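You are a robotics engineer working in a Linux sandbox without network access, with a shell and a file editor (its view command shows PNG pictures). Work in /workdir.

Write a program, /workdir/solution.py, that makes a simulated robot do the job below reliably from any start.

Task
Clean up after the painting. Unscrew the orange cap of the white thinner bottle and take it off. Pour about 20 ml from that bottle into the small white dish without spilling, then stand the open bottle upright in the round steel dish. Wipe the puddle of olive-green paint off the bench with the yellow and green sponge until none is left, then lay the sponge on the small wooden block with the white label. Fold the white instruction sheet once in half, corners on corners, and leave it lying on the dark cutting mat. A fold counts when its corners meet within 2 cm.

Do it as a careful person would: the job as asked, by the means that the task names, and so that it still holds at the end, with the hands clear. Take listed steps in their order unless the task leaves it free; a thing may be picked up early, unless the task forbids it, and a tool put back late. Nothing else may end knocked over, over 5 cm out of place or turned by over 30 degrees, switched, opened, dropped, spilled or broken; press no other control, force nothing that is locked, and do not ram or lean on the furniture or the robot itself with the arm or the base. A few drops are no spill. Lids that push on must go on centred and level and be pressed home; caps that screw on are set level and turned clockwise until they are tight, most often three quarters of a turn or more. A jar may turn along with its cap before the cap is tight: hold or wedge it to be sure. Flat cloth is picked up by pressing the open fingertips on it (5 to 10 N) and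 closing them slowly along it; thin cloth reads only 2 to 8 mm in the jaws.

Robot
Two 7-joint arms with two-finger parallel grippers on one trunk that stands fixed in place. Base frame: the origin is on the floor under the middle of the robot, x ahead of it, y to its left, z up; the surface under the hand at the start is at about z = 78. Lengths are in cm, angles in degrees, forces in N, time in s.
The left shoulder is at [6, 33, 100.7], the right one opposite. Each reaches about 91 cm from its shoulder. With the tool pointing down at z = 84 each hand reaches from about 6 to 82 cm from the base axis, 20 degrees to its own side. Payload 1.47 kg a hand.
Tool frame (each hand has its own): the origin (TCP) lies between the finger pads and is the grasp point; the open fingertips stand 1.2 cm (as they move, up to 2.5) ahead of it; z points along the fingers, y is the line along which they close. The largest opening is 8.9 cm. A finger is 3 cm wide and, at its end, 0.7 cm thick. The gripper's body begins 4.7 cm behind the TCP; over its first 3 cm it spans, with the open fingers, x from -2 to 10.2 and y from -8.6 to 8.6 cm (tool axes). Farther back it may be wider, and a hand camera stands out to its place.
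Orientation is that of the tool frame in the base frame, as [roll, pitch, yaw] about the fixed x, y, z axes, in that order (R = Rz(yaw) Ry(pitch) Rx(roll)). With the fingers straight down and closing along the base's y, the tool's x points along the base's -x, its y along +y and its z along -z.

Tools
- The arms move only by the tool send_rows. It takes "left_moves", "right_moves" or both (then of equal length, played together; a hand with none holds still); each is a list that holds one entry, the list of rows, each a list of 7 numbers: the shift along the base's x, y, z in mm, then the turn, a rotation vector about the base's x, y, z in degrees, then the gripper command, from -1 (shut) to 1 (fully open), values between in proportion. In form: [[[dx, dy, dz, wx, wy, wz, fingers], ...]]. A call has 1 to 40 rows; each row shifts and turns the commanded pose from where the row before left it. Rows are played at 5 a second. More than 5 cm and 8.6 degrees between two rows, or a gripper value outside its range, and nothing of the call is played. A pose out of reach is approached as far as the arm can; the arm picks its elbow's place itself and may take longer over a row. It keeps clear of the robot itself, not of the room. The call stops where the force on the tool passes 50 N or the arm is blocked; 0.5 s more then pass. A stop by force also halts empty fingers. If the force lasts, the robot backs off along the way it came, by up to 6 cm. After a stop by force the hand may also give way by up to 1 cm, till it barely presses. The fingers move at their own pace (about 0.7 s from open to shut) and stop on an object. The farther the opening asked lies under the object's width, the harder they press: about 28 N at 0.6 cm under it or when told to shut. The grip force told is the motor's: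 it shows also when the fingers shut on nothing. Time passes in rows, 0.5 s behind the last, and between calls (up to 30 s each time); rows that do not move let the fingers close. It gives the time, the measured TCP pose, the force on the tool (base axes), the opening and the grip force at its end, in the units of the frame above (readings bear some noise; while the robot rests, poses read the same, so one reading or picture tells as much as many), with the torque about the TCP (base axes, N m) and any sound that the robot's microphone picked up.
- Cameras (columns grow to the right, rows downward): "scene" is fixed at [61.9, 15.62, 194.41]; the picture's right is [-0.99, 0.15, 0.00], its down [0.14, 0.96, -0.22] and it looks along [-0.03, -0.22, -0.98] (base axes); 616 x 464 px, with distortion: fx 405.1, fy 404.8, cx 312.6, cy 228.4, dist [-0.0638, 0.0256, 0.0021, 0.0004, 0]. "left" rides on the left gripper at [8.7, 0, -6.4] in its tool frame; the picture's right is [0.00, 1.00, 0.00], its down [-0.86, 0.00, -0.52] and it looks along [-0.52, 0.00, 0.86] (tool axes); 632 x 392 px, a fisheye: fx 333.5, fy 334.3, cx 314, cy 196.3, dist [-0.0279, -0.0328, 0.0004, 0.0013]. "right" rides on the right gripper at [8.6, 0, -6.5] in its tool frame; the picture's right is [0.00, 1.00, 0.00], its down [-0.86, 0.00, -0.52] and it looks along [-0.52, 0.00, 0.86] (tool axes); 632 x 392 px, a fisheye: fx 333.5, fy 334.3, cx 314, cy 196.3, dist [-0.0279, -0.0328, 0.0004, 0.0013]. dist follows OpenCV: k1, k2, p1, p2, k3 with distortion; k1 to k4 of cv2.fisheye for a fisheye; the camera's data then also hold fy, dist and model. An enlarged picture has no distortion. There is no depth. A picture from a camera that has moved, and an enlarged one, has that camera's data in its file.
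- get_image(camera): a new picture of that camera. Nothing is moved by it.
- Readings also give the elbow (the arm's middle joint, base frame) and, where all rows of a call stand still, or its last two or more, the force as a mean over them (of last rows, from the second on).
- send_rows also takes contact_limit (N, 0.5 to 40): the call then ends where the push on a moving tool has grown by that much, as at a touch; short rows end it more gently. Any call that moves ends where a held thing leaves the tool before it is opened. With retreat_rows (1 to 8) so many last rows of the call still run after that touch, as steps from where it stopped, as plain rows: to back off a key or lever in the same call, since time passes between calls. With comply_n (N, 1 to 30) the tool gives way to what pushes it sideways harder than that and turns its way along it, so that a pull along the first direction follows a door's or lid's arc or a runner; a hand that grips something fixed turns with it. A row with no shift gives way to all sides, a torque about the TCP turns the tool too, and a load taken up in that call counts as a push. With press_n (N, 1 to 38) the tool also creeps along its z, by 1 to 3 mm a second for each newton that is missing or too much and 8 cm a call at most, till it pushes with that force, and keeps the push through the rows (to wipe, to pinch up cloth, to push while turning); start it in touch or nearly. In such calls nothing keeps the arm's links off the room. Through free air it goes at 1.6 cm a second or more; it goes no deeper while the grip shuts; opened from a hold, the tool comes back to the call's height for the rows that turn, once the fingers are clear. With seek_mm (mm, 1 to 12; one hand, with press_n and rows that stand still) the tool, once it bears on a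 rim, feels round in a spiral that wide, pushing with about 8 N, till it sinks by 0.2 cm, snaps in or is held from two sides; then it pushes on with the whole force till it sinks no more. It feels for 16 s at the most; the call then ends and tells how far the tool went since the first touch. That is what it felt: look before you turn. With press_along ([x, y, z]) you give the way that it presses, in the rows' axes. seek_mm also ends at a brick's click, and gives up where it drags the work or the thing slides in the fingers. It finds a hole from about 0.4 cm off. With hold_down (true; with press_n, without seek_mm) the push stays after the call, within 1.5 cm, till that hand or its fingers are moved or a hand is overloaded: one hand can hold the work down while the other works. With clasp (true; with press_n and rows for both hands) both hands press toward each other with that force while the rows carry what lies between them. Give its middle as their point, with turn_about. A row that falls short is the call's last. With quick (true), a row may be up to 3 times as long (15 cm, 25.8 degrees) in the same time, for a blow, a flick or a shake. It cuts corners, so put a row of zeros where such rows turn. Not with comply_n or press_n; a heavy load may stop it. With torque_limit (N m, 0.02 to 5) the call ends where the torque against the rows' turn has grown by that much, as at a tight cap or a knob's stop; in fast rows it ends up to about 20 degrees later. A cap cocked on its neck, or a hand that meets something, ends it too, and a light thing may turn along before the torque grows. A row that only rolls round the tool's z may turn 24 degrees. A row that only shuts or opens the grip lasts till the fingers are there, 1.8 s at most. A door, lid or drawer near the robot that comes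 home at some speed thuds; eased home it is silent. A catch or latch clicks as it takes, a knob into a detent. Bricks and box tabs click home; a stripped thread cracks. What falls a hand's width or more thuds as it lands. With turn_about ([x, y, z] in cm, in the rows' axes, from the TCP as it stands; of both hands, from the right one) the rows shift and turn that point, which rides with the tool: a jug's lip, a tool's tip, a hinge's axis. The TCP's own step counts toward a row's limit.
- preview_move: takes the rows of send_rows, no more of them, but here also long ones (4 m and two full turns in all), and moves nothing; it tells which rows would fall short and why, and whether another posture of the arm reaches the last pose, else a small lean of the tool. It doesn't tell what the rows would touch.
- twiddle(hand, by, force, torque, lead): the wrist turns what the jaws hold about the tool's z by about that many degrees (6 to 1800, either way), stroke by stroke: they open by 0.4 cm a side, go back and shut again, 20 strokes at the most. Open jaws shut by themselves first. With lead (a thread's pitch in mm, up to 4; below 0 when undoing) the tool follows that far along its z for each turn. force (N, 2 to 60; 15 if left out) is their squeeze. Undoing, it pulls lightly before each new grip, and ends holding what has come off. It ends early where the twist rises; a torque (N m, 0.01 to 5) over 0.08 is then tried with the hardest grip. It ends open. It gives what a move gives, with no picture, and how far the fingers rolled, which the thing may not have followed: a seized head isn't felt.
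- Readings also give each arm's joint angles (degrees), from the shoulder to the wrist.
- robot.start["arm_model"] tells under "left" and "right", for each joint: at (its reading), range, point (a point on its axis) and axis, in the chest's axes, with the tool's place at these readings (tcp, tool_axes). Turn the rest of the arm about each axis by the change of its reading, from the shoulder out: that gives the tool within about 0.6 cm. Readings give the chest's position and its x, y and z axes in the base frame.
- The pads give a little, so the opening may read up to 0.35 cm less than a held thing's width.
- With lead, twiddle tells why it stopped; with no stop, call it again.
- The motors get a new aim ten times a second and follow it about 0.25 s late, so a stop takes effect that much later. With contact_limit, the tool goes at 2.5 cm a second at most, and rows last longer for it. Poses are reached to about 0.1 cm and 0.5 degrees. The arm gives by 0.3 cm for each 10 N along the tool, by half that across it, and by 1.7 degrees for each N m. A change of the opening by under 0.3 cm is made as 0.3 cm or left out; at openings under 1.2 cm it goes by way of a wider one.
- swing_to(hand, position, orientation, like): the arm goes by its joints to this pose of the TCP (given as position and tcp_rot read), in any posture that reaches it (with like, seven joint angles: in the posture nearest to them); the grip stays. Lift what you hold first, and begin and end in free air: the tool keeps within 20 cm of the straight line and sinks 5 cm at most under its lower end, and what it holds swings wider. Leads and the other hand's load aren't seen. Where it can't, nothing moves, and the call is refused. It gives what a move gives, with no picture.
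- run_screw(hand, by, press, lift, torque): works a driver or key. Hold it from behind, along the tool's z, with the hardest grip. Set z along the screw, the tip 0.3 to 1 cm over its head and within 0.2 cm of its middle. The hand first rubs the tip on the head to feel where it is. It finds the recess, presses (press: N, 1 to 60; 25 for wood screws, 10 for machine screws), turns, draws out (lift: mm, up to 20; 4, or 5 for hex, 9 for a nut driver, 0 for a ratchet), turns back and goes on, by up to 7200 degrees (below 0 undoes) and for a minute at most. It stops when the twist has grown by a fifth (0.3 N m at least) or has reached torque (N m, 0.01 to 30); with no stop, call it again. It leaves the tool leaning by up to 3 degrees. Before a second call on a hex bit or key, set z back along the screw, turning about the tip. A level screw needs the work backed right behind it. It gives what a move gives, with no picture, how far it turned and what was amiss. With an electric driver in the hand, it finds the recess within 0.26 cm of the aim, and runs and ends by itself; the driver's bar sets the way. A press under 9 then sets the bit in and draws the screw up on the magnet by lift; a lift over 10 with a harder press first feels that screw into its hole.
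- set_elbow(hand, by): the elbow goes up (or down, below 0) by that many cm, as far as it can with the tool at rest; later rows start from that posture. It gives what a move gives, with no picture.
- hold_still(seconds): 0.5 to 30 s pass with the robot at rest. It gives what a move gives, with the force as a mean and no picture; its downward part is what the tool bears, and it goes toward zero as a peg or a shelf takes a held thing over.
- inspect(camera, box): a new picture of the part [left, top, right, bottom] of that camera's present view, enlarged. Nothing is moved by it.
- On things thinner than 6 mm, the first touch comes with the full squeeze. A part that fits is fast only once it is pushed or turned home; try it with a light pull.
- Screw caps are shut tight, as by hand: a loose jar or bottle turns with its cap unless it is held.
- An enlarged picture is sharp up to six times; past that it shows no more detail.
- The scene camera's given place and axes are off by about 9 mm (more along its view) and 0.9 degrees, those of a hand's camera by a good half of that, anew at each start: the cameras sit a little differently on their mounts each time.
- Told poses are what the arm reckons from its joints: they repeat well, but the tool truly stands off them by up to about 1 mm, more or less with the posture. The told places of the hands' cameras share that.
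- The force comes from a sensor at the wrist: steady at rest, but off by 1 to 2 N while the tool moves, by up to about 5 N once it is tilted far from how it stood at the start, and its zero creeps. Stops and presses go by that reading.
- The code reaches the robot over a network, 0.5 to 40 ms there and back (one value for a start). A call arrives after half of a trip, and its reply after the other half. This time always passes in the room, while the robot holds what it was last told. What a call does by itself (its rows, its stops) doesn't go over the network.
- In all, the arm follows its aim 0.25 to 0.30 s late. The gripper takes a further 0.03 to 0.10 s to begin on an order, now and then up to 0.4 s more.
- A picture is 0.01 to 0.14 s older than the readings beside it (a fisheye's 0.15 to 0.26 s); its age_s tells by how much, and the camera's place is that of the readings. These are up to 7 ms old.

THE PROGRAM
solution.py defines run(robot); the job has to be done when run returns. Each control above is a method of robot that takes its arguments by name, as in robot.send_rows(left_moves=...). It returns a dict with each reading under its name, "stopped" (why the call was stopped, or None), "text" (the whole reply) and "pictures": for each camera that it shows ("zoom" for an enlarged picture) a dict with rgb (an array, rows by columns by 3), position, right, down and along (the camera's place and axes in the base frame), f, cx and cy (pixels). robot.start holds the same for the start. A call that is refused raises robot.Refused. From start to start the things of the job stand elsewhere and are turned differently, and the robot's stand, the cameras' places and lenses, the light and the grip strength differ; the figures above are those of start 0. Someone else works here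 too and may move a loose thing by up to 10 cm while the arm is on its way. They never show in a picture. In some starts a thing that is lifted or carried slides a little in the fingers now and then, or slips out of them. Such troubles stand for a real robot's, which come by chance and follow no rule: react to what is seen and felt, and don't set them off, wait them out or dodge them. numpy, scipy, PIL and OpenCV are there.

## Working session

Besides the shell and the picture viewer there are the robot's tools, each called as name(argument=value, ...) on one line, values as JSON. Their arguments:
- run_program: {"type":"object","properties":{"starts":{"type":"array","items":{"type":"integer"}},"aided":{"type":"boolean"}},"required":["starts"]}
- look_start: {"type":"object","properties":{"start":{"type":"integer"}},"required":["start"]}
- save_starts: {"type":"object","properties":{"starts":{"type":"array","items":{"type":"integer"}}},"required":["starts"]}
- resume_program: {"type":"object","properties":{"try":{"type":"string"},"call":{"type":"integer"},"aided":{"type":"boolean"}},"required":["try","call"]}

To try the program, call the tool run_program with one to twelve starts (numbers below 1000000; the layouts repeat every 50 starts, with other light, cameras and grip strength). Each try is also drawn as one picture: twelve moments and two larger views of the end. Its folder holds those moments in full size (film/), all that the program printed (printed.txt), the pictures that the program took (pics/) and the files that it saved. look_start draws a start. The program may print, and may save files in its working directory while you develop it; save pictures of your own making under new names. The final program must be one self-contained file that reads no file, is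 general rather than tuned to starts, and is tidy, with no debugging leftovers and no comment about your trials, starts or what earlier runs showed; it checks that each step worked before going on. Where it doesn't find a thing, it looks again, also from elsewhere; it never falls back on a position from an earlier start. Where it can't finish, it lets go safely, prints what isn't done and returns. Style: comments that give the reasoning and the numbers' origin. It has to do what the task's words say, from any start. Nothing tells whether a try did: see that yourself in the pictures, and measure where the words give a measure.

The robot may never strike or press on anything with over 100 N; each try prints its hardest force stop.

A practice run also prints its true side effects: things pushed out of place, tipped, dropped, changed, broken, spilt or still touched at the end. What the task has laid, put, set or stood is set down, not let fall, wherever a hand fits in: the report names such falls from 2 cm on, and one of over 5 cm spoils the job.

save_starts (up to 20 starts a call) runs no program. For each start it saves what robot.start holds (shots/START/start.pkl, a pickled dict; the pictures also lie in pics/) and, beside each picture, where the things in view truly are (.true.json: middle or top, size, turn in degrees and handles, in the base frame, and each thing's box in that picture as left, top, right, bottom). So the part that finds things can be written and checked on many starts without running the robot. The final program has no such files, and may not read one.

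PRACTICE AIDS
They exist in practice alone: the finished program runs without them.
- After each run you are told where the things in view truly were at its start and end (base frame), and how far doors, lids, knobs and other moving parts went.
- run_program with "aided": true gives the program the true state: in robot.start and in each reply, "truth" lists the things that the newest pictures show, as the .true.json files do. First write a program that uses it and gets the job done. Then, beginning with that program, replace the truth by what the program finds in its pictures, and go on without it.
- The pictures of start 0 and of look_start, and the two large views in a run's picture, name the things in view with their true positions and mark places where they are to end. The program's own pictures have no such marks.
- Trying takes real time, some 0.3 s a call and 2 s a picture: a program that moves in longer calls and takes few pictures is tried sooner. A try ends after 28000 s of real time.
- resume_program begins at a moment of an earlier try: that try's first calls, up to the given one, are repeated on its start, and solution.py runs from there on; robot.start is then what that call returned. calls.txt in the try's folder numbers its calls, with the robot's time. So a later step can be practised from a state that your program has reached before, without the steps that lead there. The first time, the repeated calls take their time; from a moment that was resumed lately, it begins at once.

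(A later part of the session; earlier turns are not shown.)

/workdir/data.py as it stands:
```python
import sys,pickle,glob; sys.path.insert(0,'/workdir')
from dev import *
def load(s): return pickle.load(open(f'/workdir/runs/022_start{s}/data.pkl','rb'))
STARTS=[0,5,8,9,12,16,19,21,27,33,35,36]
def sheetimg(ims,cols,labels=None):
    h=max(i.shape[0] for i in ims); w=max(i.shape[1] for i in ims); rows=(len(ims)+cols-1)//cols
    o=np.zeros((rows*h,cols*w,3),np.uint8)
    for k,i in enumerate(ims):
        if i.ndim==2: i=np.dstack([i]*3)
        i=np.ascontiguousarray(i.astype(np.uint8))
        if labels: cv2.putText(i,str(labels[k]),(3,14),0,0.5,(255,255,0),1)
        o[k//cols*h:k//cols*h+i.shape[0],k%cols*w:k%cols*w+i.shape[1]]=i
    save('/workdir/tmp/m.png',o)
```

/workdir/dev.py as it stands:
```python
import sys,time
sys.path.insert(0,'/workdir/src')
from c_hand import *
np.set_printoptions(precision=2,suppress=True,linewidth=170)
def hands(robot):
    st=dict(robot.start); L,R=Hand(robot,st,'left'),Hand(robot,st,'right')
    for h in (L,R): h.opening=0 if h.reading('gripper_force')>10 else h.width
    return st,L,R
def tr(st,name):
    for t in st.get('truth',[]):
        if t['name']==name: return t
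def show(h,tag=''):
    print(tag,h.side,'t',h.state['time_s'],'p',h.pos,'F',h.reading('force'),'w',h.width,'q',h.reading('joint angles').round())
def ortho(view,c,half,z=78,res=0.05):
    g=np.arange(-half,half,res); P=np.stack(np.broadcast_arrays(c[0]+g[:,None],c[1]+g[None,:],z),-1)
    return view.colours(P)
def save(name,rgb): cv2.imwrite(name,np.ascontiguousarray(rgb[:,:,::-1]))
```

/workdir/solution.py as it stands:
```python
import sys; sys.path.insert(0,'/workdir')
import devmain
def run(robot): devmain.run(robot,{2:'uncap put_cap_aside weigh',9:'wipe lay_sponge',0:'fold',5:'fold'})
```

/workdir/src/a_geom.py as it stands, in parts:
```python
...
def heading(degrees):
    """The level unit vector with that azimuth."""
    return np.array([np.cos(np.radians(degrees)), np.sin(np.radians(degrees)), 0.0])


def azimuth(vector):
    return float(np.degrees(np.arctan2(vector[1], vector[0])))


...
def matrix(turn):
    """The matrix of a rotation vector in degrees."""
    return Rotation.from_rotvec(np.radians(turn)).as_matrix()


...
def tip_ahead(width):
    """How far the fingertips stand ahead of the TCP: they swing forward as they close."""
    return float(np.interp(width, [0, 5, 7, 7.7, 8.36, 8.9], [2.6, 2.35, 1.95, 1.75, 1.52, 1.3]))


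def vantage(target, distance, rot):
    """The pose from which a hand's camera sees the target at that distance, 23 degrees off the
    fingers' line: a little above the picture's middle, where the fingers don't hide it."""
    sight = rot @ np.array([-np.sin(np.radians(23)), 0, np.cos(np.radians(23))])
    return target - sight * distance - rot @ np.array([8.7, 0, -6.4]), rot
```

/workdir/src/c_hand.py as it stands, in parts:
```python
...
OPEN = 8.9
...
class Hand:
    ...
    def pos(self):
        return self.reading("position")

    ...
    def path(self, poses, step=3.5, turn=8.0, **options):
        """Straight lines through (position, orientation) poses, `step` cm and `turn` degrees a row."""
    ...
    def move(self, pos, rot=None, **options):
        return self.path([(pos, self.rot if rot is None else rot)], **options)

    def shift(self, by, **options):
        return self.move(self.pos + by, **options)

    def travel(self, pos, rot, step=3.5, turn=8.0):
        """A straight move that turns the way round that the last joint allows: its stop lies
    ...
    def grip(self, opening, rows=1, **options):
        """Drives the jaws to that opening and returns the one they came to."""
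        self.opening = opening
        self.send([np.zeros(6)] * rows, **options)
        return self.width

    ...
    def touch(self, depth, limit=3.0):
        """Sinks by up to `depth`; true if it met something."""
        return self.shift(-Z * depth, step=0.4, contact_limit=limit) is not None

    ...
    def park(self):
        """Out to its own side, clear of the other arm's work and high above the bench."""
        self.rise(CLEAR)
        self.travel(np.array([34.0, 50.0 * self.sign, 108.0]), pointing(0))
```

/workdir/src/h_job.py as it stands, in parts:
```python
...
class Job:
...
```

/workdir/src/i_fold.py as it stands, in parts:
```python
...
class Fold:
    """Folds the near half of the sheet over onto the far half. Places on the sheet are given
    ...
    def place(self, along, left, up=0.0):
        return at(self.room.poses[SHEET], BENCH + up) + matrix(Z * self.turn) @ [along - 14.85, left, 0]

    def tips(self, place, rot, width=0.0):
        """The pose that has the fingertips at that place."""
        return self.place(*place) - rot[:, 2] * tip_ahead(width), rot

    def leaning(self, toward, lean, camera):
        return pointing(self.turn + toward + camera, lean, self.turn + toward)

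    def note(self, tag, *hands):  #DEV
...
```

```bash
cd /workdir; for s in 0 5 9 2; do echo == $s; cut -c1-260 runs/025_start$s/log.txt | grep -v found; done
```

```text
== 0
  calib 1179 852 0.099 [-0.1   0.71 -0.9  -0.32 -0.06  0.23  0.22  0.   -0.12 -0.55 -0.59  0.25]
survey sim 23.2 real 54
  STOP left 5 (left hand): the force on the tool changed by as much as was asked; the commanded pose now li
  arch0 [[0.1, 9.3, 0.6], [0.1, -9.5, 1.0], [29.4, -10.5, 0.3], [29.4, 10.3, 0.3]] [0.8 0.2 8.2] [ 0.3 -0.2  0.3]
  arch1 [[0.1, 9.3, 0.6], [0.1, -9.5, 1.0], [29.4, -10.5, 0.3], [29.4, 10.3, 0.3]] [0.9 0.1 8.1] [0.4 0.  0.4]
  in [[0.0, 9.4, 0.0], [-0.3, -9.3, 0.3], [29.2, -11.3, 0.3], [29.6, 9.6, 0.3]] [ 1.6 -0.4  7.5] [-1.7  0.6  0.8]
  STOP left 3 (left hand): the held thing left the tool; the commanded pose is now the measured one
  far [[0.4, 9.8, 0.6], [1.3, -10.1, 0.5], [30.7, -9.4, 0.3], [29.8, 11.4, 0.4]] [ 0.3 -0.4  0.7] [ 0.4 -0.1  0.5]
  STOP left 5 (left hand): the force on the tool changed by as much as was asked; the commanded pose now li
  rolled [[1.6, 9.7, 6.2], [2.5, -10.2, 5.8], [30.9, -9.4, 0.3], [29.9, 11.4, 0.4]] [-0.9 -0.1  5.4] [ 0.4 -0.3  0.4]
  fork [[2.1, 9.8, 7.3], [2.8, -10.2, 6.6], [30.9, -9.4, 0.3], [29.9, 11.4, 0.4]] [-0.8 -0.1  5.5] [0.5 0.  0.3]
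  up [[8.1, 9.8, 14.1], [8.5, -10.1, 13.3], [31.3, -9.5, 0.3], [30.6, 11.3, 0.4]] [ 0.4 -0.4  0.6] [0.2 0.  0.3]
  over [[32.2, 10.2, 5.2], [31.8, -9.8, 5.0], [32.6, -9.8, 0.3], [32.2, 11.1, 0.4]] [ 0.4 -0.5  0.6] [ 0.3 -0.4  0.5]
  down [[33.2, 10.3, 0.9], [33.0, -9.7, 0.4], [32.7, -9.7, 0.3], [32.2, 11.1, 0.4]] [ 0.4 -0.5  0.5] [-0.2  0.3  0.4]
  aligned [[32.6, 10.7, 0.9], [32.4, -9.3, 0.6], [32.3, -9.7, 0.3], [32.3, 11.1, 0.4]] [ 0.5 -0.5  0.6] [ 0.3 -0.1  0.5]
  STOP right 3 (right hand): the force on the tool changed by as much as was asked; the commanded pose now l
  pressed [[32.6, 10.7, 0.6], [32.4, -9.4, 0.3], [32.3, -9.7, 0.3], [32.3, 11.1, 0.4]] [ 0.8 -0.5  0.4] [ 0.1 -0.1  1. ]
  STOP left 6 (left hand): the force on the tool changed by as much as was asked; the commanded pose now li
  pinned [[32.6, 10.7, 0.4], [32.4, -9.3, 1.9], [32.2, -9.8, 0.3], [32.3, 11.1, 0.3]] [-1.1 -0.3  6.3] [ 0.2 -0.2 -0.2]
  dab 17.2 0 [-1.1 -0.9  4.8]
  dab 17.2 -6 [-2.3 -1.2  5.2]
  dab 17.2 6 [-1.1 -2.4  4.9]
  dab 15.8 6 [-1.3 -1.4  5.4]
  dab 15.8 3 [-1.4 -0.8  4.7]
  dab 15.8 0 [-1.7 -1.3  4.5]
  dab 15.8 -3 [-2.5 -2.1  5.6]
  dab 15.8 -6 [-1.3 -1.2  5.4]
  dab 15.8 -9 [-0.6 -0.5  4.9]
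  end [[33.0, 10.3, 1.6], [32.2, -9.7, 1.1], [32.1, -9.6, 0.3], [32.3, 11.1, 0.4]] [ 0.  -0.8  0.4] [ 0.3 -0.2 -0.4]
fold sim 167.4 real 531
== 5
  calib 1328 1005 0.105 [-0.05 -0.21 -0.79 -0.24 -0.4   0.15  0.68 -0.16  0.2  -0.6  -0.1   0.53]
survey sim 22.1 real 55
  STOP left 5 (left hand): the force on the tool changed by as much as was asked; the commanded pose now li
  arch0 [[0.2, 9.3, 0.4], [0.2, -9.6, 1.0], [29.4, -10.8, 0.3], [29.5, 10.0, 0.3]] [-0.3  0.2  9.7] [ 0.3  0.3 -0.4]
  arch1 [[0.2, 9.3, 0.4], [0.2, -9.6, 1.0], [29.4, -10.8, 0.3], [29.5, 10.0, 0.3]] [-0.1  0.5  9.8] [0.6 0.2 0.4]
  in [[0.2, 9.3, 0.2], [1.0, -7.0, 4.9], [28.9, -12.0, 0.3], [29.8, 8.7, 0.3]] [0.7 0.2 9.1] [-1.4  0.5  0. ]
  STOP left 3 (left hand): the held thing left the tool; the commanded pose is now the measured one
  far [[-0.5, 9.3, 2.2], [3.2, -8.5, 4.6], [31.7, -6.5, 0.3], [28.5, 14.0, 0.3]] [-0.1  0.1 -0.2] [0.2 0.3 0.3]
  STOP left 5 (left hand): the force on the tool changed by as much as was asked; the commanded pose now li
  rolled [[0.9, 9.2, 6.9], [5.8, -8.1, 9.8], [31.9, -6.5, 0.3], [28.6, 14.0, 0.3]] [-1.2  0.1  6.6] [ 0.4 -0.1  0. ]
  fork [[1.5, 9.2, 7.8], [5.4, -8.5, 9.1], [31.9, -6.5, 0.3], [28.6, 14.0, 0.3]] [-1.2  0.1  6.5] [0.2 0.3 0.6]
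  up [[9.6, 9.6, 15.2], [13.5, -8.2, 14.2], [31.9, -6.4, 0.3], [28.5, 14.0, 0.3]] [ 0.1 -0.4  0.5] [0.  0.3 0.4]
  over [[31.3, 11.6, 0.3], [31.6, -7.2, 0.3], [32.0, -6.4, 0.3], [28.5, 14.0, 0.3]] [-0.2 -0.2  0.5] [0.2 0.2 0.4]
  down [[32.6, 11.5, 0.3], [33.0, -7.7, 0.3], [32.2, -6.5, 0.3], [28.5, 14.0, 0.3]] [ 0.1 -0.3  0.4] [0.3 0.7 0.7]
  aligned [[30.6, 13.0, 0.3], [30.6, -5.8, 0.3], [30.1, -5.5, 0.3], [27.8, 15.1, 0.4]] [-0.1 -0.4  0.4] [0.4 0.4 1. ]
  STOP right 3 (right hand): the force on the tool changed by as much as was asked; the commanded pose now l
  pressed [[30.6, 13.0, 0.3], [30.6, -5.8, 0.3], [30.1, -5.5, 0.3], [27.8, 15.2, 0.4]] [-0.2 -0.3  0.3] [0.1 0.3 1.5]
  STOP left 6 (left hand): the force on the tool changed by as much as was asked; the commanded pose now li
  pinned [[30.7, 13.1, 0.3], [30.4, -5.6, 0.3], [30.1, -5.5, 0.3], [27.8, 15.2, 0.4]] [-2.9  0.4  7.1] [0.3 0.7 0.5]
  dab 17.2 0 [-0.7 -0.2  7.7]
  dab 17.2 -6 [-3.2 -2.2  8.7]
  dab 17.2 6 [-2.  -0.2  7.2]
  dab 15.8 6 [-3.3 -2.1  8.3]
  dab 15.8 3 [-0.7 -1.   6.5]
  dab 15.8 0 [-1.6 -2.1  6.8]
  dab 15.8 -3 [-2.2 -2.4  7.2]
  dab 15.8 -6 [-2.2 -1.3  5.7]
  dab 15.8 -9 [-3.5 -2.1  7.6]
  end [[30.6, 13.1, 0.3], [30.2, -5.7, 0.3], [29.8, -5.6, 0.3], [27.7, 15.1, 0.3]] [ 0.1 -0.2  0. ] [-0.1  0.2 -0.2]
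fold sim 162.8 real 554
== 9
  calib 907 746 0.081 [-0.06 -0.14  0.08 -0.45 -0.28 -0.05 -0.15  0.21  0.68 -0.16  0.02  0.32]
survey sim 31.9 real 60
  hold left 4.61 7.8
  STOP left 9 (left hand): the force on the tool changed by as much as was asked; the commanded pose now li
  set down True -0.01999999999999602
  hold right 4.56 8.0
  paint 0 60.797 92.9
  plan 30 [array([38.24,  0.31]), array([39.74, -3.44]), array([34.99,  2.81]), array([41.24,  4.56])]
  STOP right 5 (right hand): the force on the tool changed by as much as was asked; the commanded pose now l
  STOP right 4 (right hand): the force on the tool changed by as much as was asked; the commanded pose now l
  STOP right 5 (right hand): the force on the tool changed by as much as was asked; the commanded pose now l
  STOP right 5 (right hand): the force on the tool changed by as much as was asked; the commanded pose now l
  paint 1 0.539 155.6
  plan 30 [array([41.99, -2.69])]
  STOP right 5 (right hand): the force on the tool changed by as much as was asked; the commanded pose now l
  paint 2 0.121 172.7
  plan 30 [array([42.49, -2.19])]
  STOP right 5 (right hand): the force on the tool changed by as much as was asked; the commanded pose now l
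  paint 3 0.0 189.6
wipe sim 189.6 real 526
  STOP right 10 (right hand): the force on the tool changed by as much as was asked; the commanded pose now 
  set down True -0.21000000000000796
  lying [(array([ 28.97, -46.19,  17.49]), np.float64(0.9514487385749817))] [ 28.91 -46.21  17.04]
lay_sponge sim 210.2 real 591
== 2
  calib 1235 880 0.128 [ 0.34 -0.3   1.46 -0.47  0.29 -0.13  0.37 -0.27 -0.07 -0.1  -0.54  0.55]
survey sim 22.5 real 57
  hold left 2.52 28.4
  hold right 4.35 27.7
  twiddle  3.84 [0.4 0.1 0.4] [ 0.   0.2 -2. ]
  twiddle it has come off its thread and is still held 2.57 [-0.1 -0.4  0. ] [-0.1  0.4 -1.7]
uncap sim 89.5 real 173
  STOP left 9 (left hand): the force on the tool changed by as much as was asked; the commanded pose now li
  set down True 0.0799999999999983
put_cap_aside sim 103.6 real 201
  mouth [-0.07  0.11  0.17  0.26] 0.52
  mouth [-0.01  0.01 -0.11 -0.33] 0.42
  mouth [-0.08 -0.02 -0.05  0.88] 0.4
W 89 124.0 [-0.68  0.05  0.02] [  1. -12.   0.] 16.8
W 89 125.6 [-0.67  0.04  0.01] [  1. -11.   0.] 20.8
W 89 127.1 [-0.66  0.06  0.03] [  1. -11.   0.] 25.5
W 89 128.6 [-0.65  0.07  0.04] [  0. -11.  -1.] 26.3
W 89 131.6 [-0.68  0.04  0.05] [  1. -11.   0.] 27.7
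W 89 134.6 [-0.68 -0.01  0.02] [  2. -11.   0.] 29.7
W 89 137.6 [-0.72  0.    0.04] [  0. -13.   0.] 31.8
W 89 140.6 [-0.75  0.02  0.02] [ -1. -11.   0.] 31.8
W 89 143.7 [-0.69  0.09  0.04] [-2. -9.  0.] 31.5
W 93 146.1 [-0.71  0.19 -0.02] [ -2. -11.   0.] 40.2
W 93 147.7 [-0.69  0.18 -0.01] [ -3. -10.   0.] 42.7
W 93 149.2 [-0.71  0.17  0.01] [ -1. -11.  -1.] 43.3
W 93 150.7 [-0.72  0.12 -0.04] [-1. -9. -1.] 41.1
W 93 153.7 [-0.71  0.12 -0.05] [-2. -8.  0.] 40.8
W 93 156.8 [-0.68  0.15 -0.05] [ -1. -10.   0.] 40.5
W 93 159.8 [-0.66  0.16 -0.05] [  0. -11.   0.] 40.8
W 93 162.8 [-0.65  0.19 -0.05] [-3. -9.  0.] 40.8
W 93 165.8 [-0.68  0.18 -0.08] [ -1. -10.   0.] 40.8
  mouth [ 0.07  0.02 -0.01 -0.12] 0.38
42.05765177123854
weigh sim 168.3 real 408
```

```bash
cd /workdir; cat > tmp/showfold.py <<'E'
import sys; sys.path.insert(0,'/workdir')
from data import *
d=sys.argv[1]; want=sys.argv[2:] 
log=pickle.load(open(f'/workdir/runs/{d}/log.pkl','rb'))
ims=[];lab=[]
for e in log:
    if isinstance(e[0],str) and isinstance(e[1],dict):
        for side,(p,m,t) in e[1].items():
            if not want or e[0] in want or f'{e[0]}:{side}' in want:
                ims.append(np.array(p['rgb'])); lab.append(e[0]+' '+side)
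sheetimg(ims,3,lab)
E
python tmp/showfold.py 025_start5 arch0 arch1 in far rolled fork up over:left; cp tmp/m.png tmp/m1.png; python tmp/showfold.py 025_start0 arch0 arch1 in far rolled fork up over:left
```

```text
(no output)
```

View /workdir/tmp/m1.png

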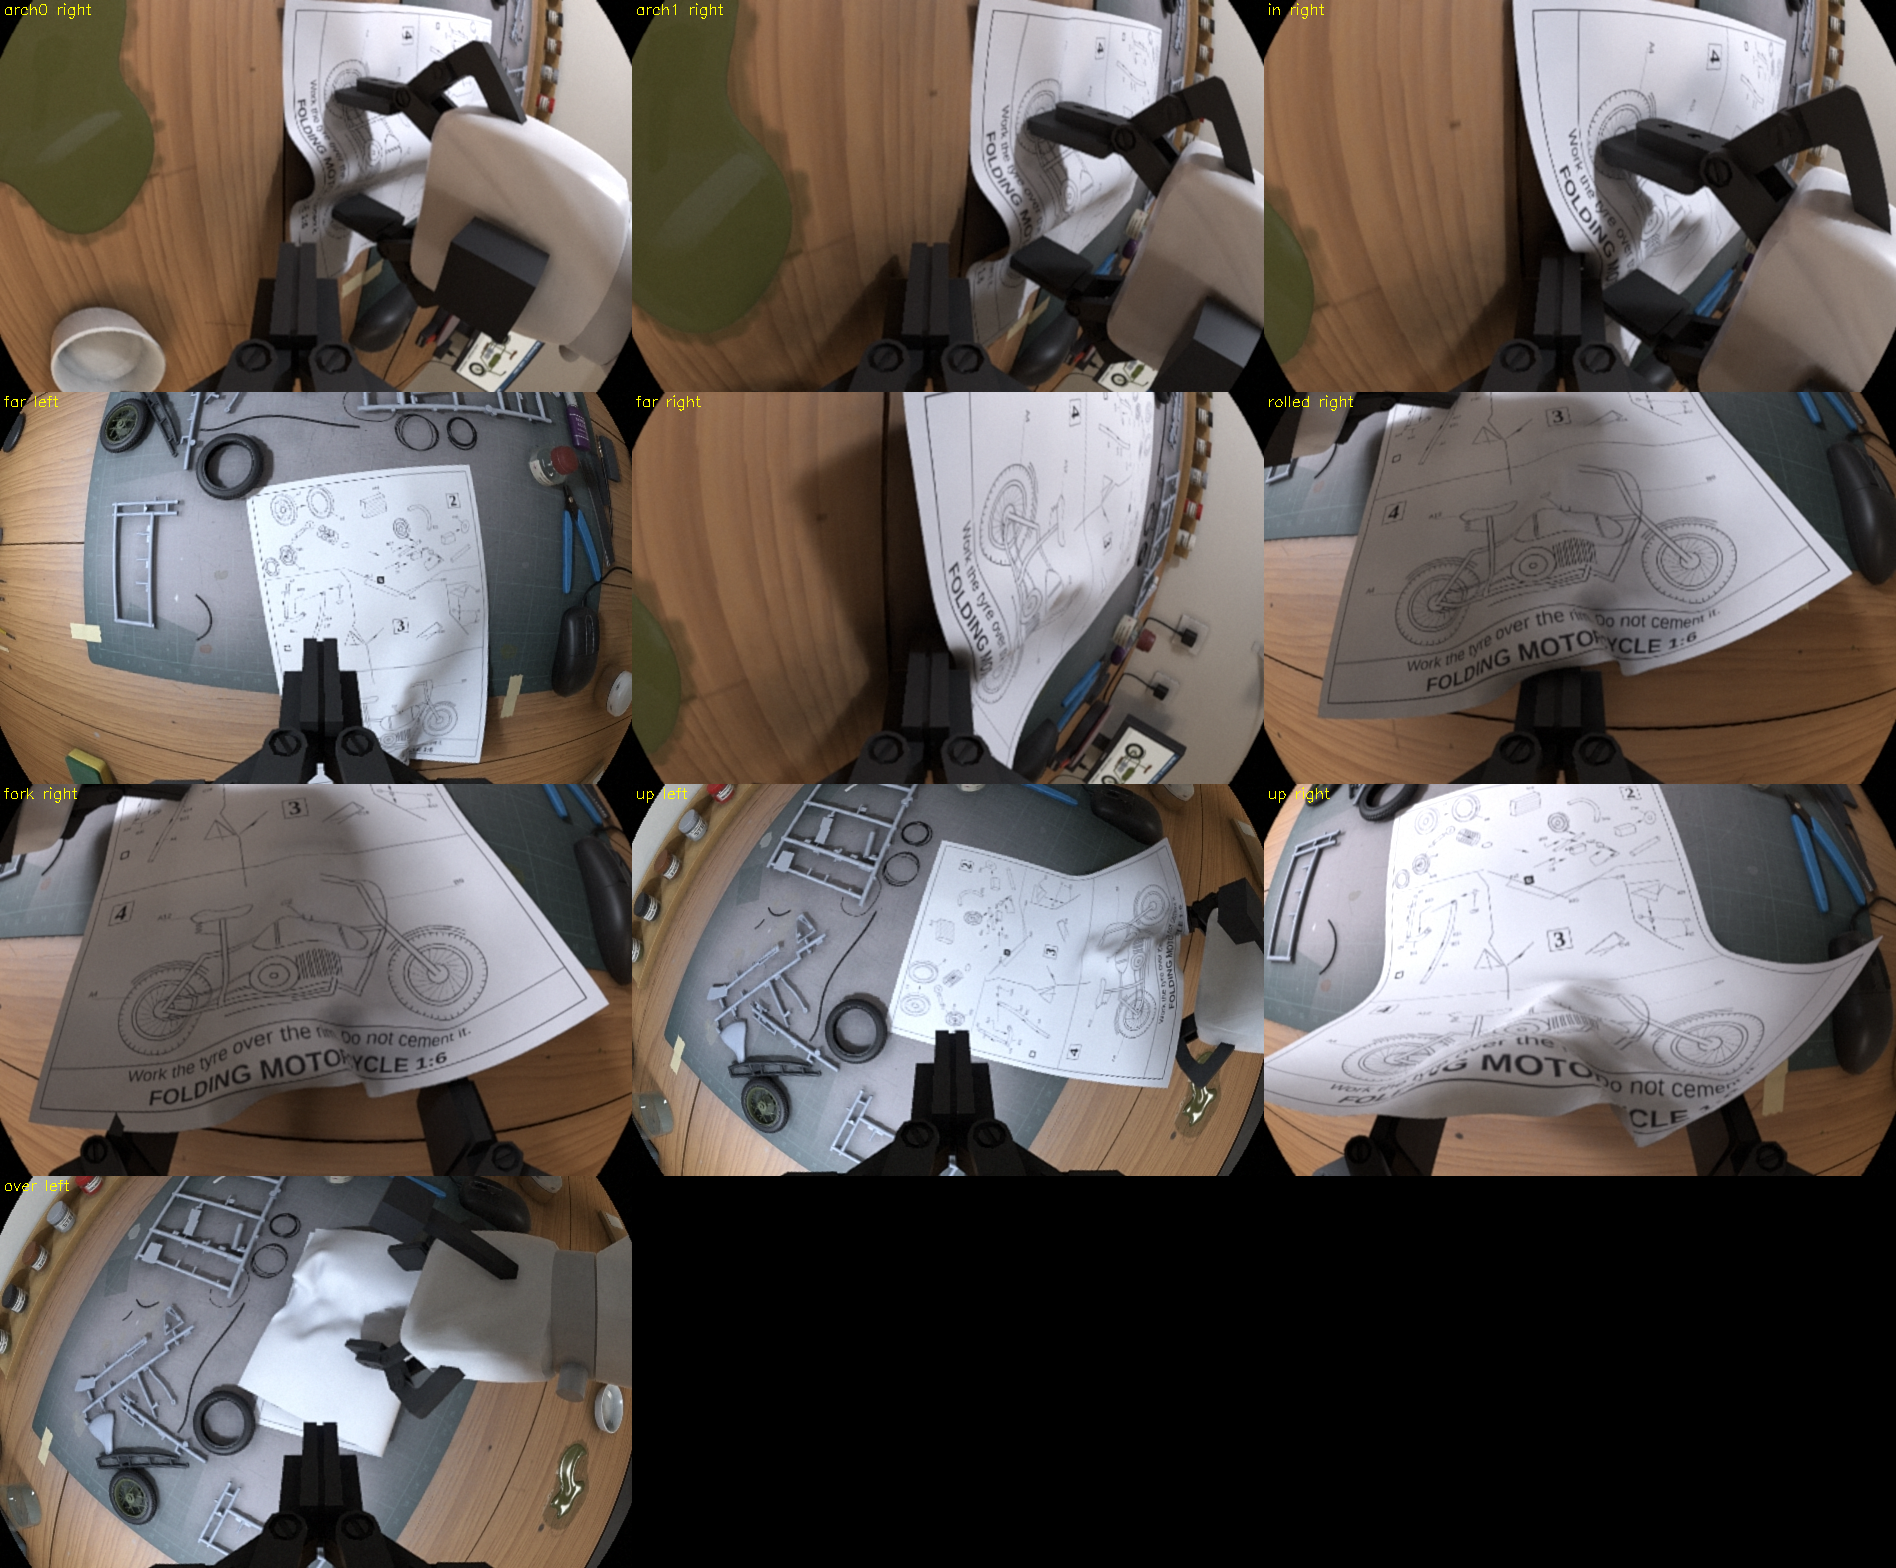

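View /workdir/tmp/m.png

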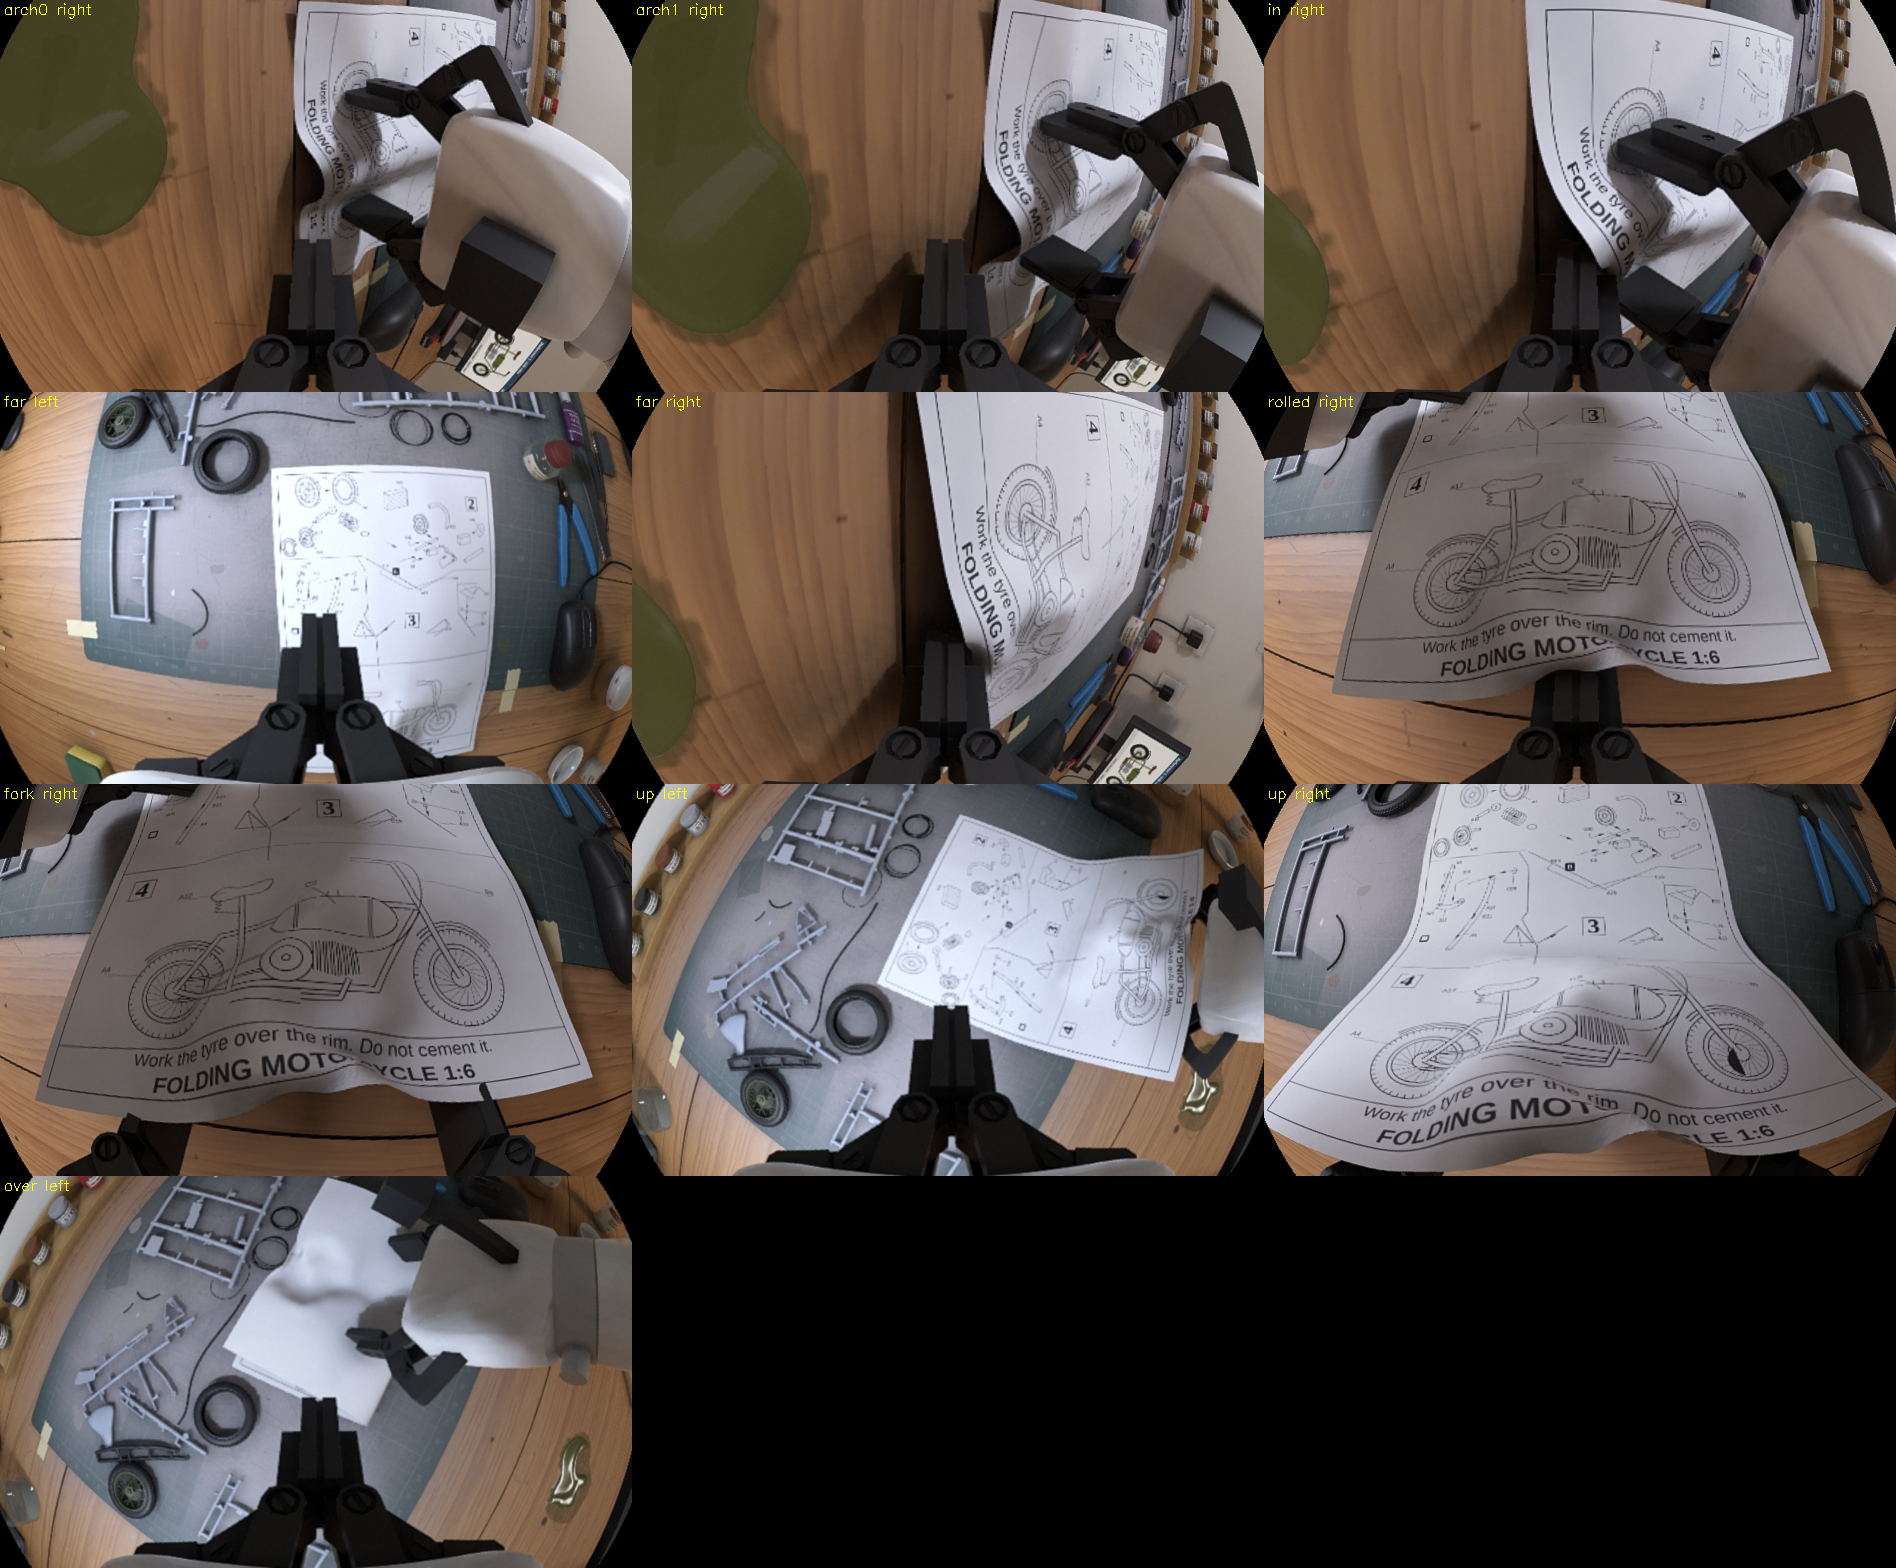

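```bash
cd /workdir; python - <<'E'
import pickle,numpy as np
T=pickle.load(open('tmp/alltruth.pkl','rb'))
for s in list(T)[:12]:
    t=T[s]
    t=t if isinstance(t,list) else list(t.values())
    for x in t:
        if x['name']=='instruction sheet': print(s,x['own_corners'])
print([ (x['name']) for x in t])
print([x for x in t if 'mat' in x['name'] or 'sheet' in x['name']])
E
ls runs/025_start0 runs/025_start0/pics | head -40; ls runs | tr '\n' ' '; sed -n 1,12p runs/025_start0/calls.txt | cut -c1-200
```

```text
0 [[55.2, 11.8, 78.0], [56.7, -8.9, 78.0], [86.1, -6.8, 78.3], [84.6, 13.9, 78.4]]
1 [[50.2, 6.8, 78.0], [51.7, -13.9, 78.0], [81.1, -11.8, 78.3], [79.6, 8.9, 78.4]]
2 [[55.2, 11.8, 78.0], [56.7, -8.9, 78.0], [86.1, -6.8, 78.3], [84.6, 13.9, 78.4]]
3 [[50.2, 11.8, 78.0], [51.7, -8.9, 78.0], [81.1, -6.8, 78.3], [79.6, 13.9, 78.4]]
4 [[50.2, 6.8, 78.0], [51.7, -13.9, 78.0], [81.1, -11.8, 78.3], [79.6, 8.9, 78.4]]
5 [[50.2, 16.8, 78.0], [51.7, -3.9, 78.0], [81.1, -1.8, 78.3], [79.6, 18.9, 78.4]]
6 [[50.2, 6.8, 78.0], [51.7, -13.9, 78.0], [81.1, -11.8, 78.3], [79.6, 8.9, 78.4]]
7 [[50.2, 11.8, 78.0], [51.7, -8.9, 78.0], [81.1, -6.8, 78.3], [79.6, 13.9, 78.4]]
8 [[50.2, 16.8, 78.0], [51.7, -3.9, 78.0], [81.1, -1.8, 78.3], [79.7, 18.9, 78.4]]
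9 [[50.2, 6.8, 78.0], [51.7, -13.9, 78.0], [81.1, -11.8, 78.3], [79.6, 8.9, 78.4]]
10 [[50.2, 6.8, 78.0], [51.7, -13.9, 78.0], [81.1, -11.8, 78.3], [79.6, 8.9, 78.4]]
11 [[55.2, 11.8, 78.0], [56.7, -8.9, 78.0], [86.1, -6.8, 78.3], [84.6, 13.9, 78.4]]
['thinner bottle', 'white mixing dish', 'dish', 'sponge', 'wooden display base', 'instruction sheet', 'cutting mat', 'thinner cap', 'timer dial', 'kitchen timer', 'black computer mouse', 'steel parts dish', 'right mouse button', 'left mouse button', 'pencil', 'nipper handle']
[{'name': 'instruction sheet', 'centre': [70.7, 2.5, 78.3], 'corners': [[86.1, -6.8, 78.3], [84.6, 13.9, 78.4], [55.2, 11.8, 78.0], [56.7, -8.9, 78.0]], 'top_z': 78.4, 'own_corners': [[55.2, 11.8, 78.0], [56.7, -8.9, 78.0], [86.1, -6.8, 78.3], [84.6, 13.9, 78.4]], 'lies_open': 1.0, 'box': [188, 209, 336, 336]}, {'name': 'cutting mat', 'top': [80.3, 3.8, 78.3], 'size': [58.0, 43.0], 'yaw': -90.0}]
runs/025_start0:
calls.txt
film
film.png
log.pkl
log.txt
pics
printed.txt
solution.py

runs/025_start0/pics:
000_left.json
000_left.png
000_right.json
000_right.png
000_scene.json
000_scene.png
002_left.json
002_left.png
004_right.json
004_right.png
007_left.json
007_left.png
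009_left.json
009_left.png
013_right.json
013_right.png
016_right.json
016_right.png
031_right.json
031_right.png
034_right.json
034_right.png
036_right.json
036_right.png
041_left.json
041_left.png
042_right.json
042_right.png
051_right.json
003_start0 004_start1 005_start1 006_start1 007_start1 008_start1 009_start1 010_start1 011_start1 012_start1 013_start1 014_start1 015_start2 016_start2 017_start4 018_start4 019_start4 020_start3 021_start3 022_start0 022_start12 022_start16 022_start19 022_start21 022_start27 022_start33 022_start35 022_start36 022_start5 022_start8 022_start9 023_start19 024_start0 024_start12 024_start19 024_start5 025_start0 025_start2 025_start5 025_start9 1 2.0 s send_rows
2 2.5 s get_image
3 4.0 s send_rows
4 4.4 s get_image
5 7.2 s send_rows
6 7.6 s get_image
7 10.8 s send_rows
8 11.2 s get_image
9 13.7 s send_rows
10 16.5 s send_rows
11 16.9 s get_image
12 20.2 s send_rows
```

```bash
cd /workdir; for r in 003_start0 004_start1 005_start1 006_start1 007_start1 008_start1 009_start1 ; do echo "=== $r $(wc -l < runs/$r/solution.py)"; cut -c1-170 runs/$r/solution.py | grep -v import | head -24; done 2>&1 | head -150
```

```text
=== 003_start0 19
def run(robot):
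    print(os.getcwd(), sys.version, os.listdir('.'))
    try: print(os.listdir('/workdir'))
    except Exception as e: print(e)
    print([m for m in dir(robot) if not m.startswith('_')])
    print(robot.start['truth'])
    for i in range(6):
        r=robot.hold_still(seconds=2)
        print(r['time_s'],r['left_force'],r['left_moment'],r['right_force'],r['right_moment'])
    print(r['text'])
    r=robot.inspect(camera='right',box=[100,110,320,246]); print(r['text']); print({k:(v if k!='rgb' else v.shape) for k,v in r['pictures']['zoom'].items()})
    r=robot.inspect(camera='left',box=[200,70,360,170])
    r=robot.inspect(camera='left',box=[370,0,560,200])
    r=robot.inspect(camera='left',box=[150,190,400,360])
    r=robot.send_rows(right_moves=[[[0,-30,-20,0,0,0,1]]*4])
    print(r['text']); print(r['pictures'].keys())
    r=robot.preview_move(left_moves=[[[0,0,-100,0,-70,0,1],[0,-300,0,0,0,-60,1]]])
    print(r)
=== 004_start1 20
def run(robot):
    b=Bot(robot)
    sc=robot.start['pictures']['scene']
    C=np.array(b.truth('instruction sheet')['own_corners'])
    mid=(C[0]+C[1])/2; u=(C[3]+C[2])/2-mid; L=np.linalg.norm(u); u/=L; u[2]=0
    yaw=np.degrees(np.arctan2(u[1],u[0])); print(C,L,yaw)
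    # left hand watches from the side
    b.move('left',[52,30,92],rot(Z,-90)@rot(Y,-20)@DOWN)
    b.show('left')
    p=mid+u*2.5
    b.move('right',[p[0],p[1],86],down(yaw),grip=cmd(5))
    b.show('right'); b.pic('right')
    b.move('right',[p[0],p[1],78],step=0.5,contact_limit=3)
    b.show('right'); b.pic('left')
    r=b.send({'right':[[0,0,0,0,0,0,b.grip['right']]]*3},press_n=7); b.show('right')
    r=b.jaws('right',-1,n=15,press_n=7); print(r['text']); b.pic('left'); b.pic('right')
    b.move('right',b.pos('right')+[1,0,5],step=1); b.show('right'); b.pic('left'); b.pic('right'); zoom_on(b,'scene',mid+u*L/2,80,sc)
    print(b.truth('instruction sheet'))
=== 005_start1 10
def run(robot):
    b=Bot(robot); print(robot.start.keys())
    sc=truth.start(1)['pictures']['scene']
    b.move('right',b.pos('right')-[1,0,4],step=1)
    b.jaws('right',cmd(6),n=4)
    b.move('right',b.pos('right')+[-5,0,8],step=2); b.pic('right'); b.pic('left'); zoom_on(b,'scene',[62,0,78],80,sc)
    print(b.truth('instruction sheet'))
=== 006_start1 18
def run(robot):
    b=Bot(robot)
    sc=robot.start['pictures']['scene']
    mid,u,v,yaw=sheet_frame(b)
    b.path('left',yawpath(b.pos('left'),[42,25,95],0,295))
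    b.move('left',[40,21,87],down(295,20)); b.show('left')
    p=mid+u*2.0
    b.path('right',yawpath(b.pos('right'),[p[0],p[1],92],0,yaw-180))
    b.move('right',[p[0],p[1],81])
    b.move('right',[p[0],p[1],78],step=0.5,contact_limit=3)
    b.show('right'); ref=b.pic('left')
    r=b.send({'right':[[0,0,0,0,0,0,b.grip['right']]]*3},press_n=5); b.show('right')
    for w in (8.3,7.6,6.9):
        r=b.jaws('right',cmd(w),n=3,press_n=5); b.show('right'); zoom_on(b,'left',mid,110,ref); sheet(b)
    b.move('right',b.pos('right')+[0,0,5],step=1); b.show('right'); zoom_on(b,'left',mid,110,ref); sheet(b)
    b.move('right',b.pos('right')+[-5,-15,5]);zoom_on(b,'scene',mid+u*10,70,sc)
=== 007_start1 21
def run(robot):
    b=Bot(robot)
    sc=robot.start['pictures']['scene']
    mid,u,v,yaw=sheet_frame(b)
    p=mid+u*5
    b.path('left',yawpath(b.pos('left'),[p[0],p[1],92],0,yaw+180))
    b.move('left',[p[0],p[1],80.5])
    b.move('left',[p[0],p[1],78],step=0.5,contact_limit=3)
    b.jaws('left',1,n=3,press_n=5)
    b.jaws('left',cmd(7.2),n=6,press_n=5); b.show('left'); sheet(b)
    RB=rot(Z,yaw)@rot(Y,-40)@down(-90)
    t=mid-u*5+Z*8
    b.path('right',yawpath(b.pos('right'),[38,-10,100],0,-90),grip=-1)
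    b.move('right',at_tip(t,RB),RB); b.show('right')
    b.move('right',at_tip(mid-u*2+Z*1.5,RB),RB); b.show('right')
    b.move('right',b.pos('right')-2*Z,step=0.4,contact_limit=2); b.show('right'); b.pic('right')
    b.move('right',b.pos('right')+u*4+Z*0.15,step=1); b.show('right'); b.pic('right'); zoom_on(b,'scene',mid+u*5,70,sc)
    b.move('left',b.pos('left')+Z*2,step=1); b.move('left',b.pos('left')+Z*6+u*2);  b.pic('right'); sheet(b)
    b.path('left',yawpath(b.pos('left'),mid+u*15+v*30+Z*14,yaw+180,270)); b.move('left',None,down(270,25)); b.show('left'); b.pic('left')
=== 008_start1 10
def run(robot):
    b=Bot(robot)
    mid=np.array([50.95,-3.55,78]); yaw=4.09; u=rot(Z,yaw)@X; v=np.cross(Z,u)
    b.move('left',[63,19,88],down(270,35)); ref=b.pic('left')
    RB=b.R('right')
    for s,z in [(3,3),(6,6),(11,8),(16,8),(20,6),(22,3),(22,1)]:
        b.move('right',at_tip(mid+u*s+Z*z,RB),RB,step=1); b.show('right'); zoom_on(b,'left',mid+u*14+Z*5,130,ref); sheet(b)
=== 009_start1 16
def run(robot):
    b=Bot(robot)
    mid=np.array([50.95,-3.55,78]); yaw=4.09; u=rot(Z,yaw)@X; v=np.cross(Z,u)
    ref=b.pic('left')
    RB=b.R('right')
    def look(): b.show('right'); zoom_on(b,'left',mid+u*20+Z*2,130,ref); sheet(b)
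    b.move('right',at_tip(mid+u*24+Z*1,RB),RB,step=0.5); look()
    b.move('right',at_tip(mid+u*24+Z*8,RB),RB,step=1); look()
    RB=rot(Z,yaw)@rot(Y,-35)@down(-180)
    b.move('right',at_tip(mid+u*21+Z*8,RB,8.9),RB,grip=1); look()
    b.move('right',at_tip(mid+u*21+Z*1.6,RB,8.9),RB,step=1); look(); b.pic('right')
    RB=rot(Z,6)@RB
    b.move('right',at_tip(mid+u*24.5+Z*1.6,RB,8.9),RB,step=0.5); look(); b.pic('right')
```

```bash
cd /workdir; cat > expa.py <<'E'
import sys,os,re,pickle,traceback,contextlib
sys.path.insert(0,'/workdir')
from dev import *
from i_fold import *
def setup(robot):
    j=Job(robot); t=tr(j.left.state,'instruction sheet'); c=np.array(t['own_corners'])
    j.room.poses[SHEET]=np.r_[c.mean(0)[:2],azimuth(c[2]+c[3]-c[0]-c[1])]
    j.left.park(); j.right.park()
    return j,Fold(j)
def butt(j,f,hold_at,fork):
    L,R=j.left,j.right
    L.opening=0; w=OPEN if fork else 0; R.opening=w; cam=0 if fork else 90
    hold=f.leaning(-75,45,90)
    L.travel(*f.tips((*hold_at,10),hold)); L.move(*f.tips((*hold_at,1.5),hold)); L.touch(2,limit=4); L.shift(-0.4*Z)
    r=f.leaning(0,-2,cam)
    R.travel(*f.tips((-2.5,0,12),r,w)); R.move(*f.tips((-2.5,0,1.2),r,w)); R.touch(2,limit=1.5); print(R.pos[2]+tip_ahead(w)-78)
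    f.note('down',R)
    half=1.5 if fork else 0.7
    z=R.pos[2]
    R.move(at(f.tips((1.0-half,0,0),r,w)[0],z),step=0.5); f.note('butt',R)
    R.move(*f.tips((1.5-half,0,2),r,w),step=0.5); f.note('up2',R)
    R.move(*f.tips((2.2-half,0,4),f.leaning(0,20,cam),w),step=0.5); f.note('up4',R)
    R.move(*f.tips((4.5-half,0,5),f.leaning(0,40,cam),w),step=0.5); f.note('up5',R)
    R.move(*f.tips((6-half,0,4),f.leaning(0,40,cam),w),step=0.5); f.note('under',R)
def pad(j,f):
    L,R=j.left,j.right
    r=f.leaning(0,0,-90)
    R.travel(*vantage(f.place(2,0,1),22,f.leaning(50,60,0)))
    L.travel(*f.tips((4.0,0,12),r,OPEN)); L.move(*f.tips((4.0,0,1.2),r,OPEN)); L.touch(2); L.grip(OPEN,rows=3,press_n=6); f.note('down',R)
    L.grip(7.2,rows=6,press_n=6); f.note('butt',R)
    piv=f.place(4.0+3.6+0.7,0,0.3); p0,r0=L.pos,L.rot
    for a in (10,20,30):
        m=matrix(heading(f.turn+90)*a); L.move(piv+m@(p0-piv),m@r0,turn=3); f.note(f'pitch{a}',R)
def run(robot,plan):
    start=int(re.search(r'start(\d+)',os.getcwd()).group(1))
    with open('log.txt','w',buffering=1) as fl, contextlib.redirect_stdout(fl):
        j,f=setup(robot)
        try: plan[start](j,f)
        except Exception: traceback.print_exc(file=fl)
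    pickle.dump(j.log,open('log.pkl','wb'))
E
cat > solution.py <<'E'
import sys; sys.path.insert(0,'/workdir')
from expa import *
import expa
def run(robot): expa.run(robot,{1:lambda j,f:butt(j,f,(12,3),False),4:lambda j,f:butt(j,f,(20,5),False),3:lambda j,f:butt(j,f,(16,5),True),7:pad})
E
```

```text
(no output)
```

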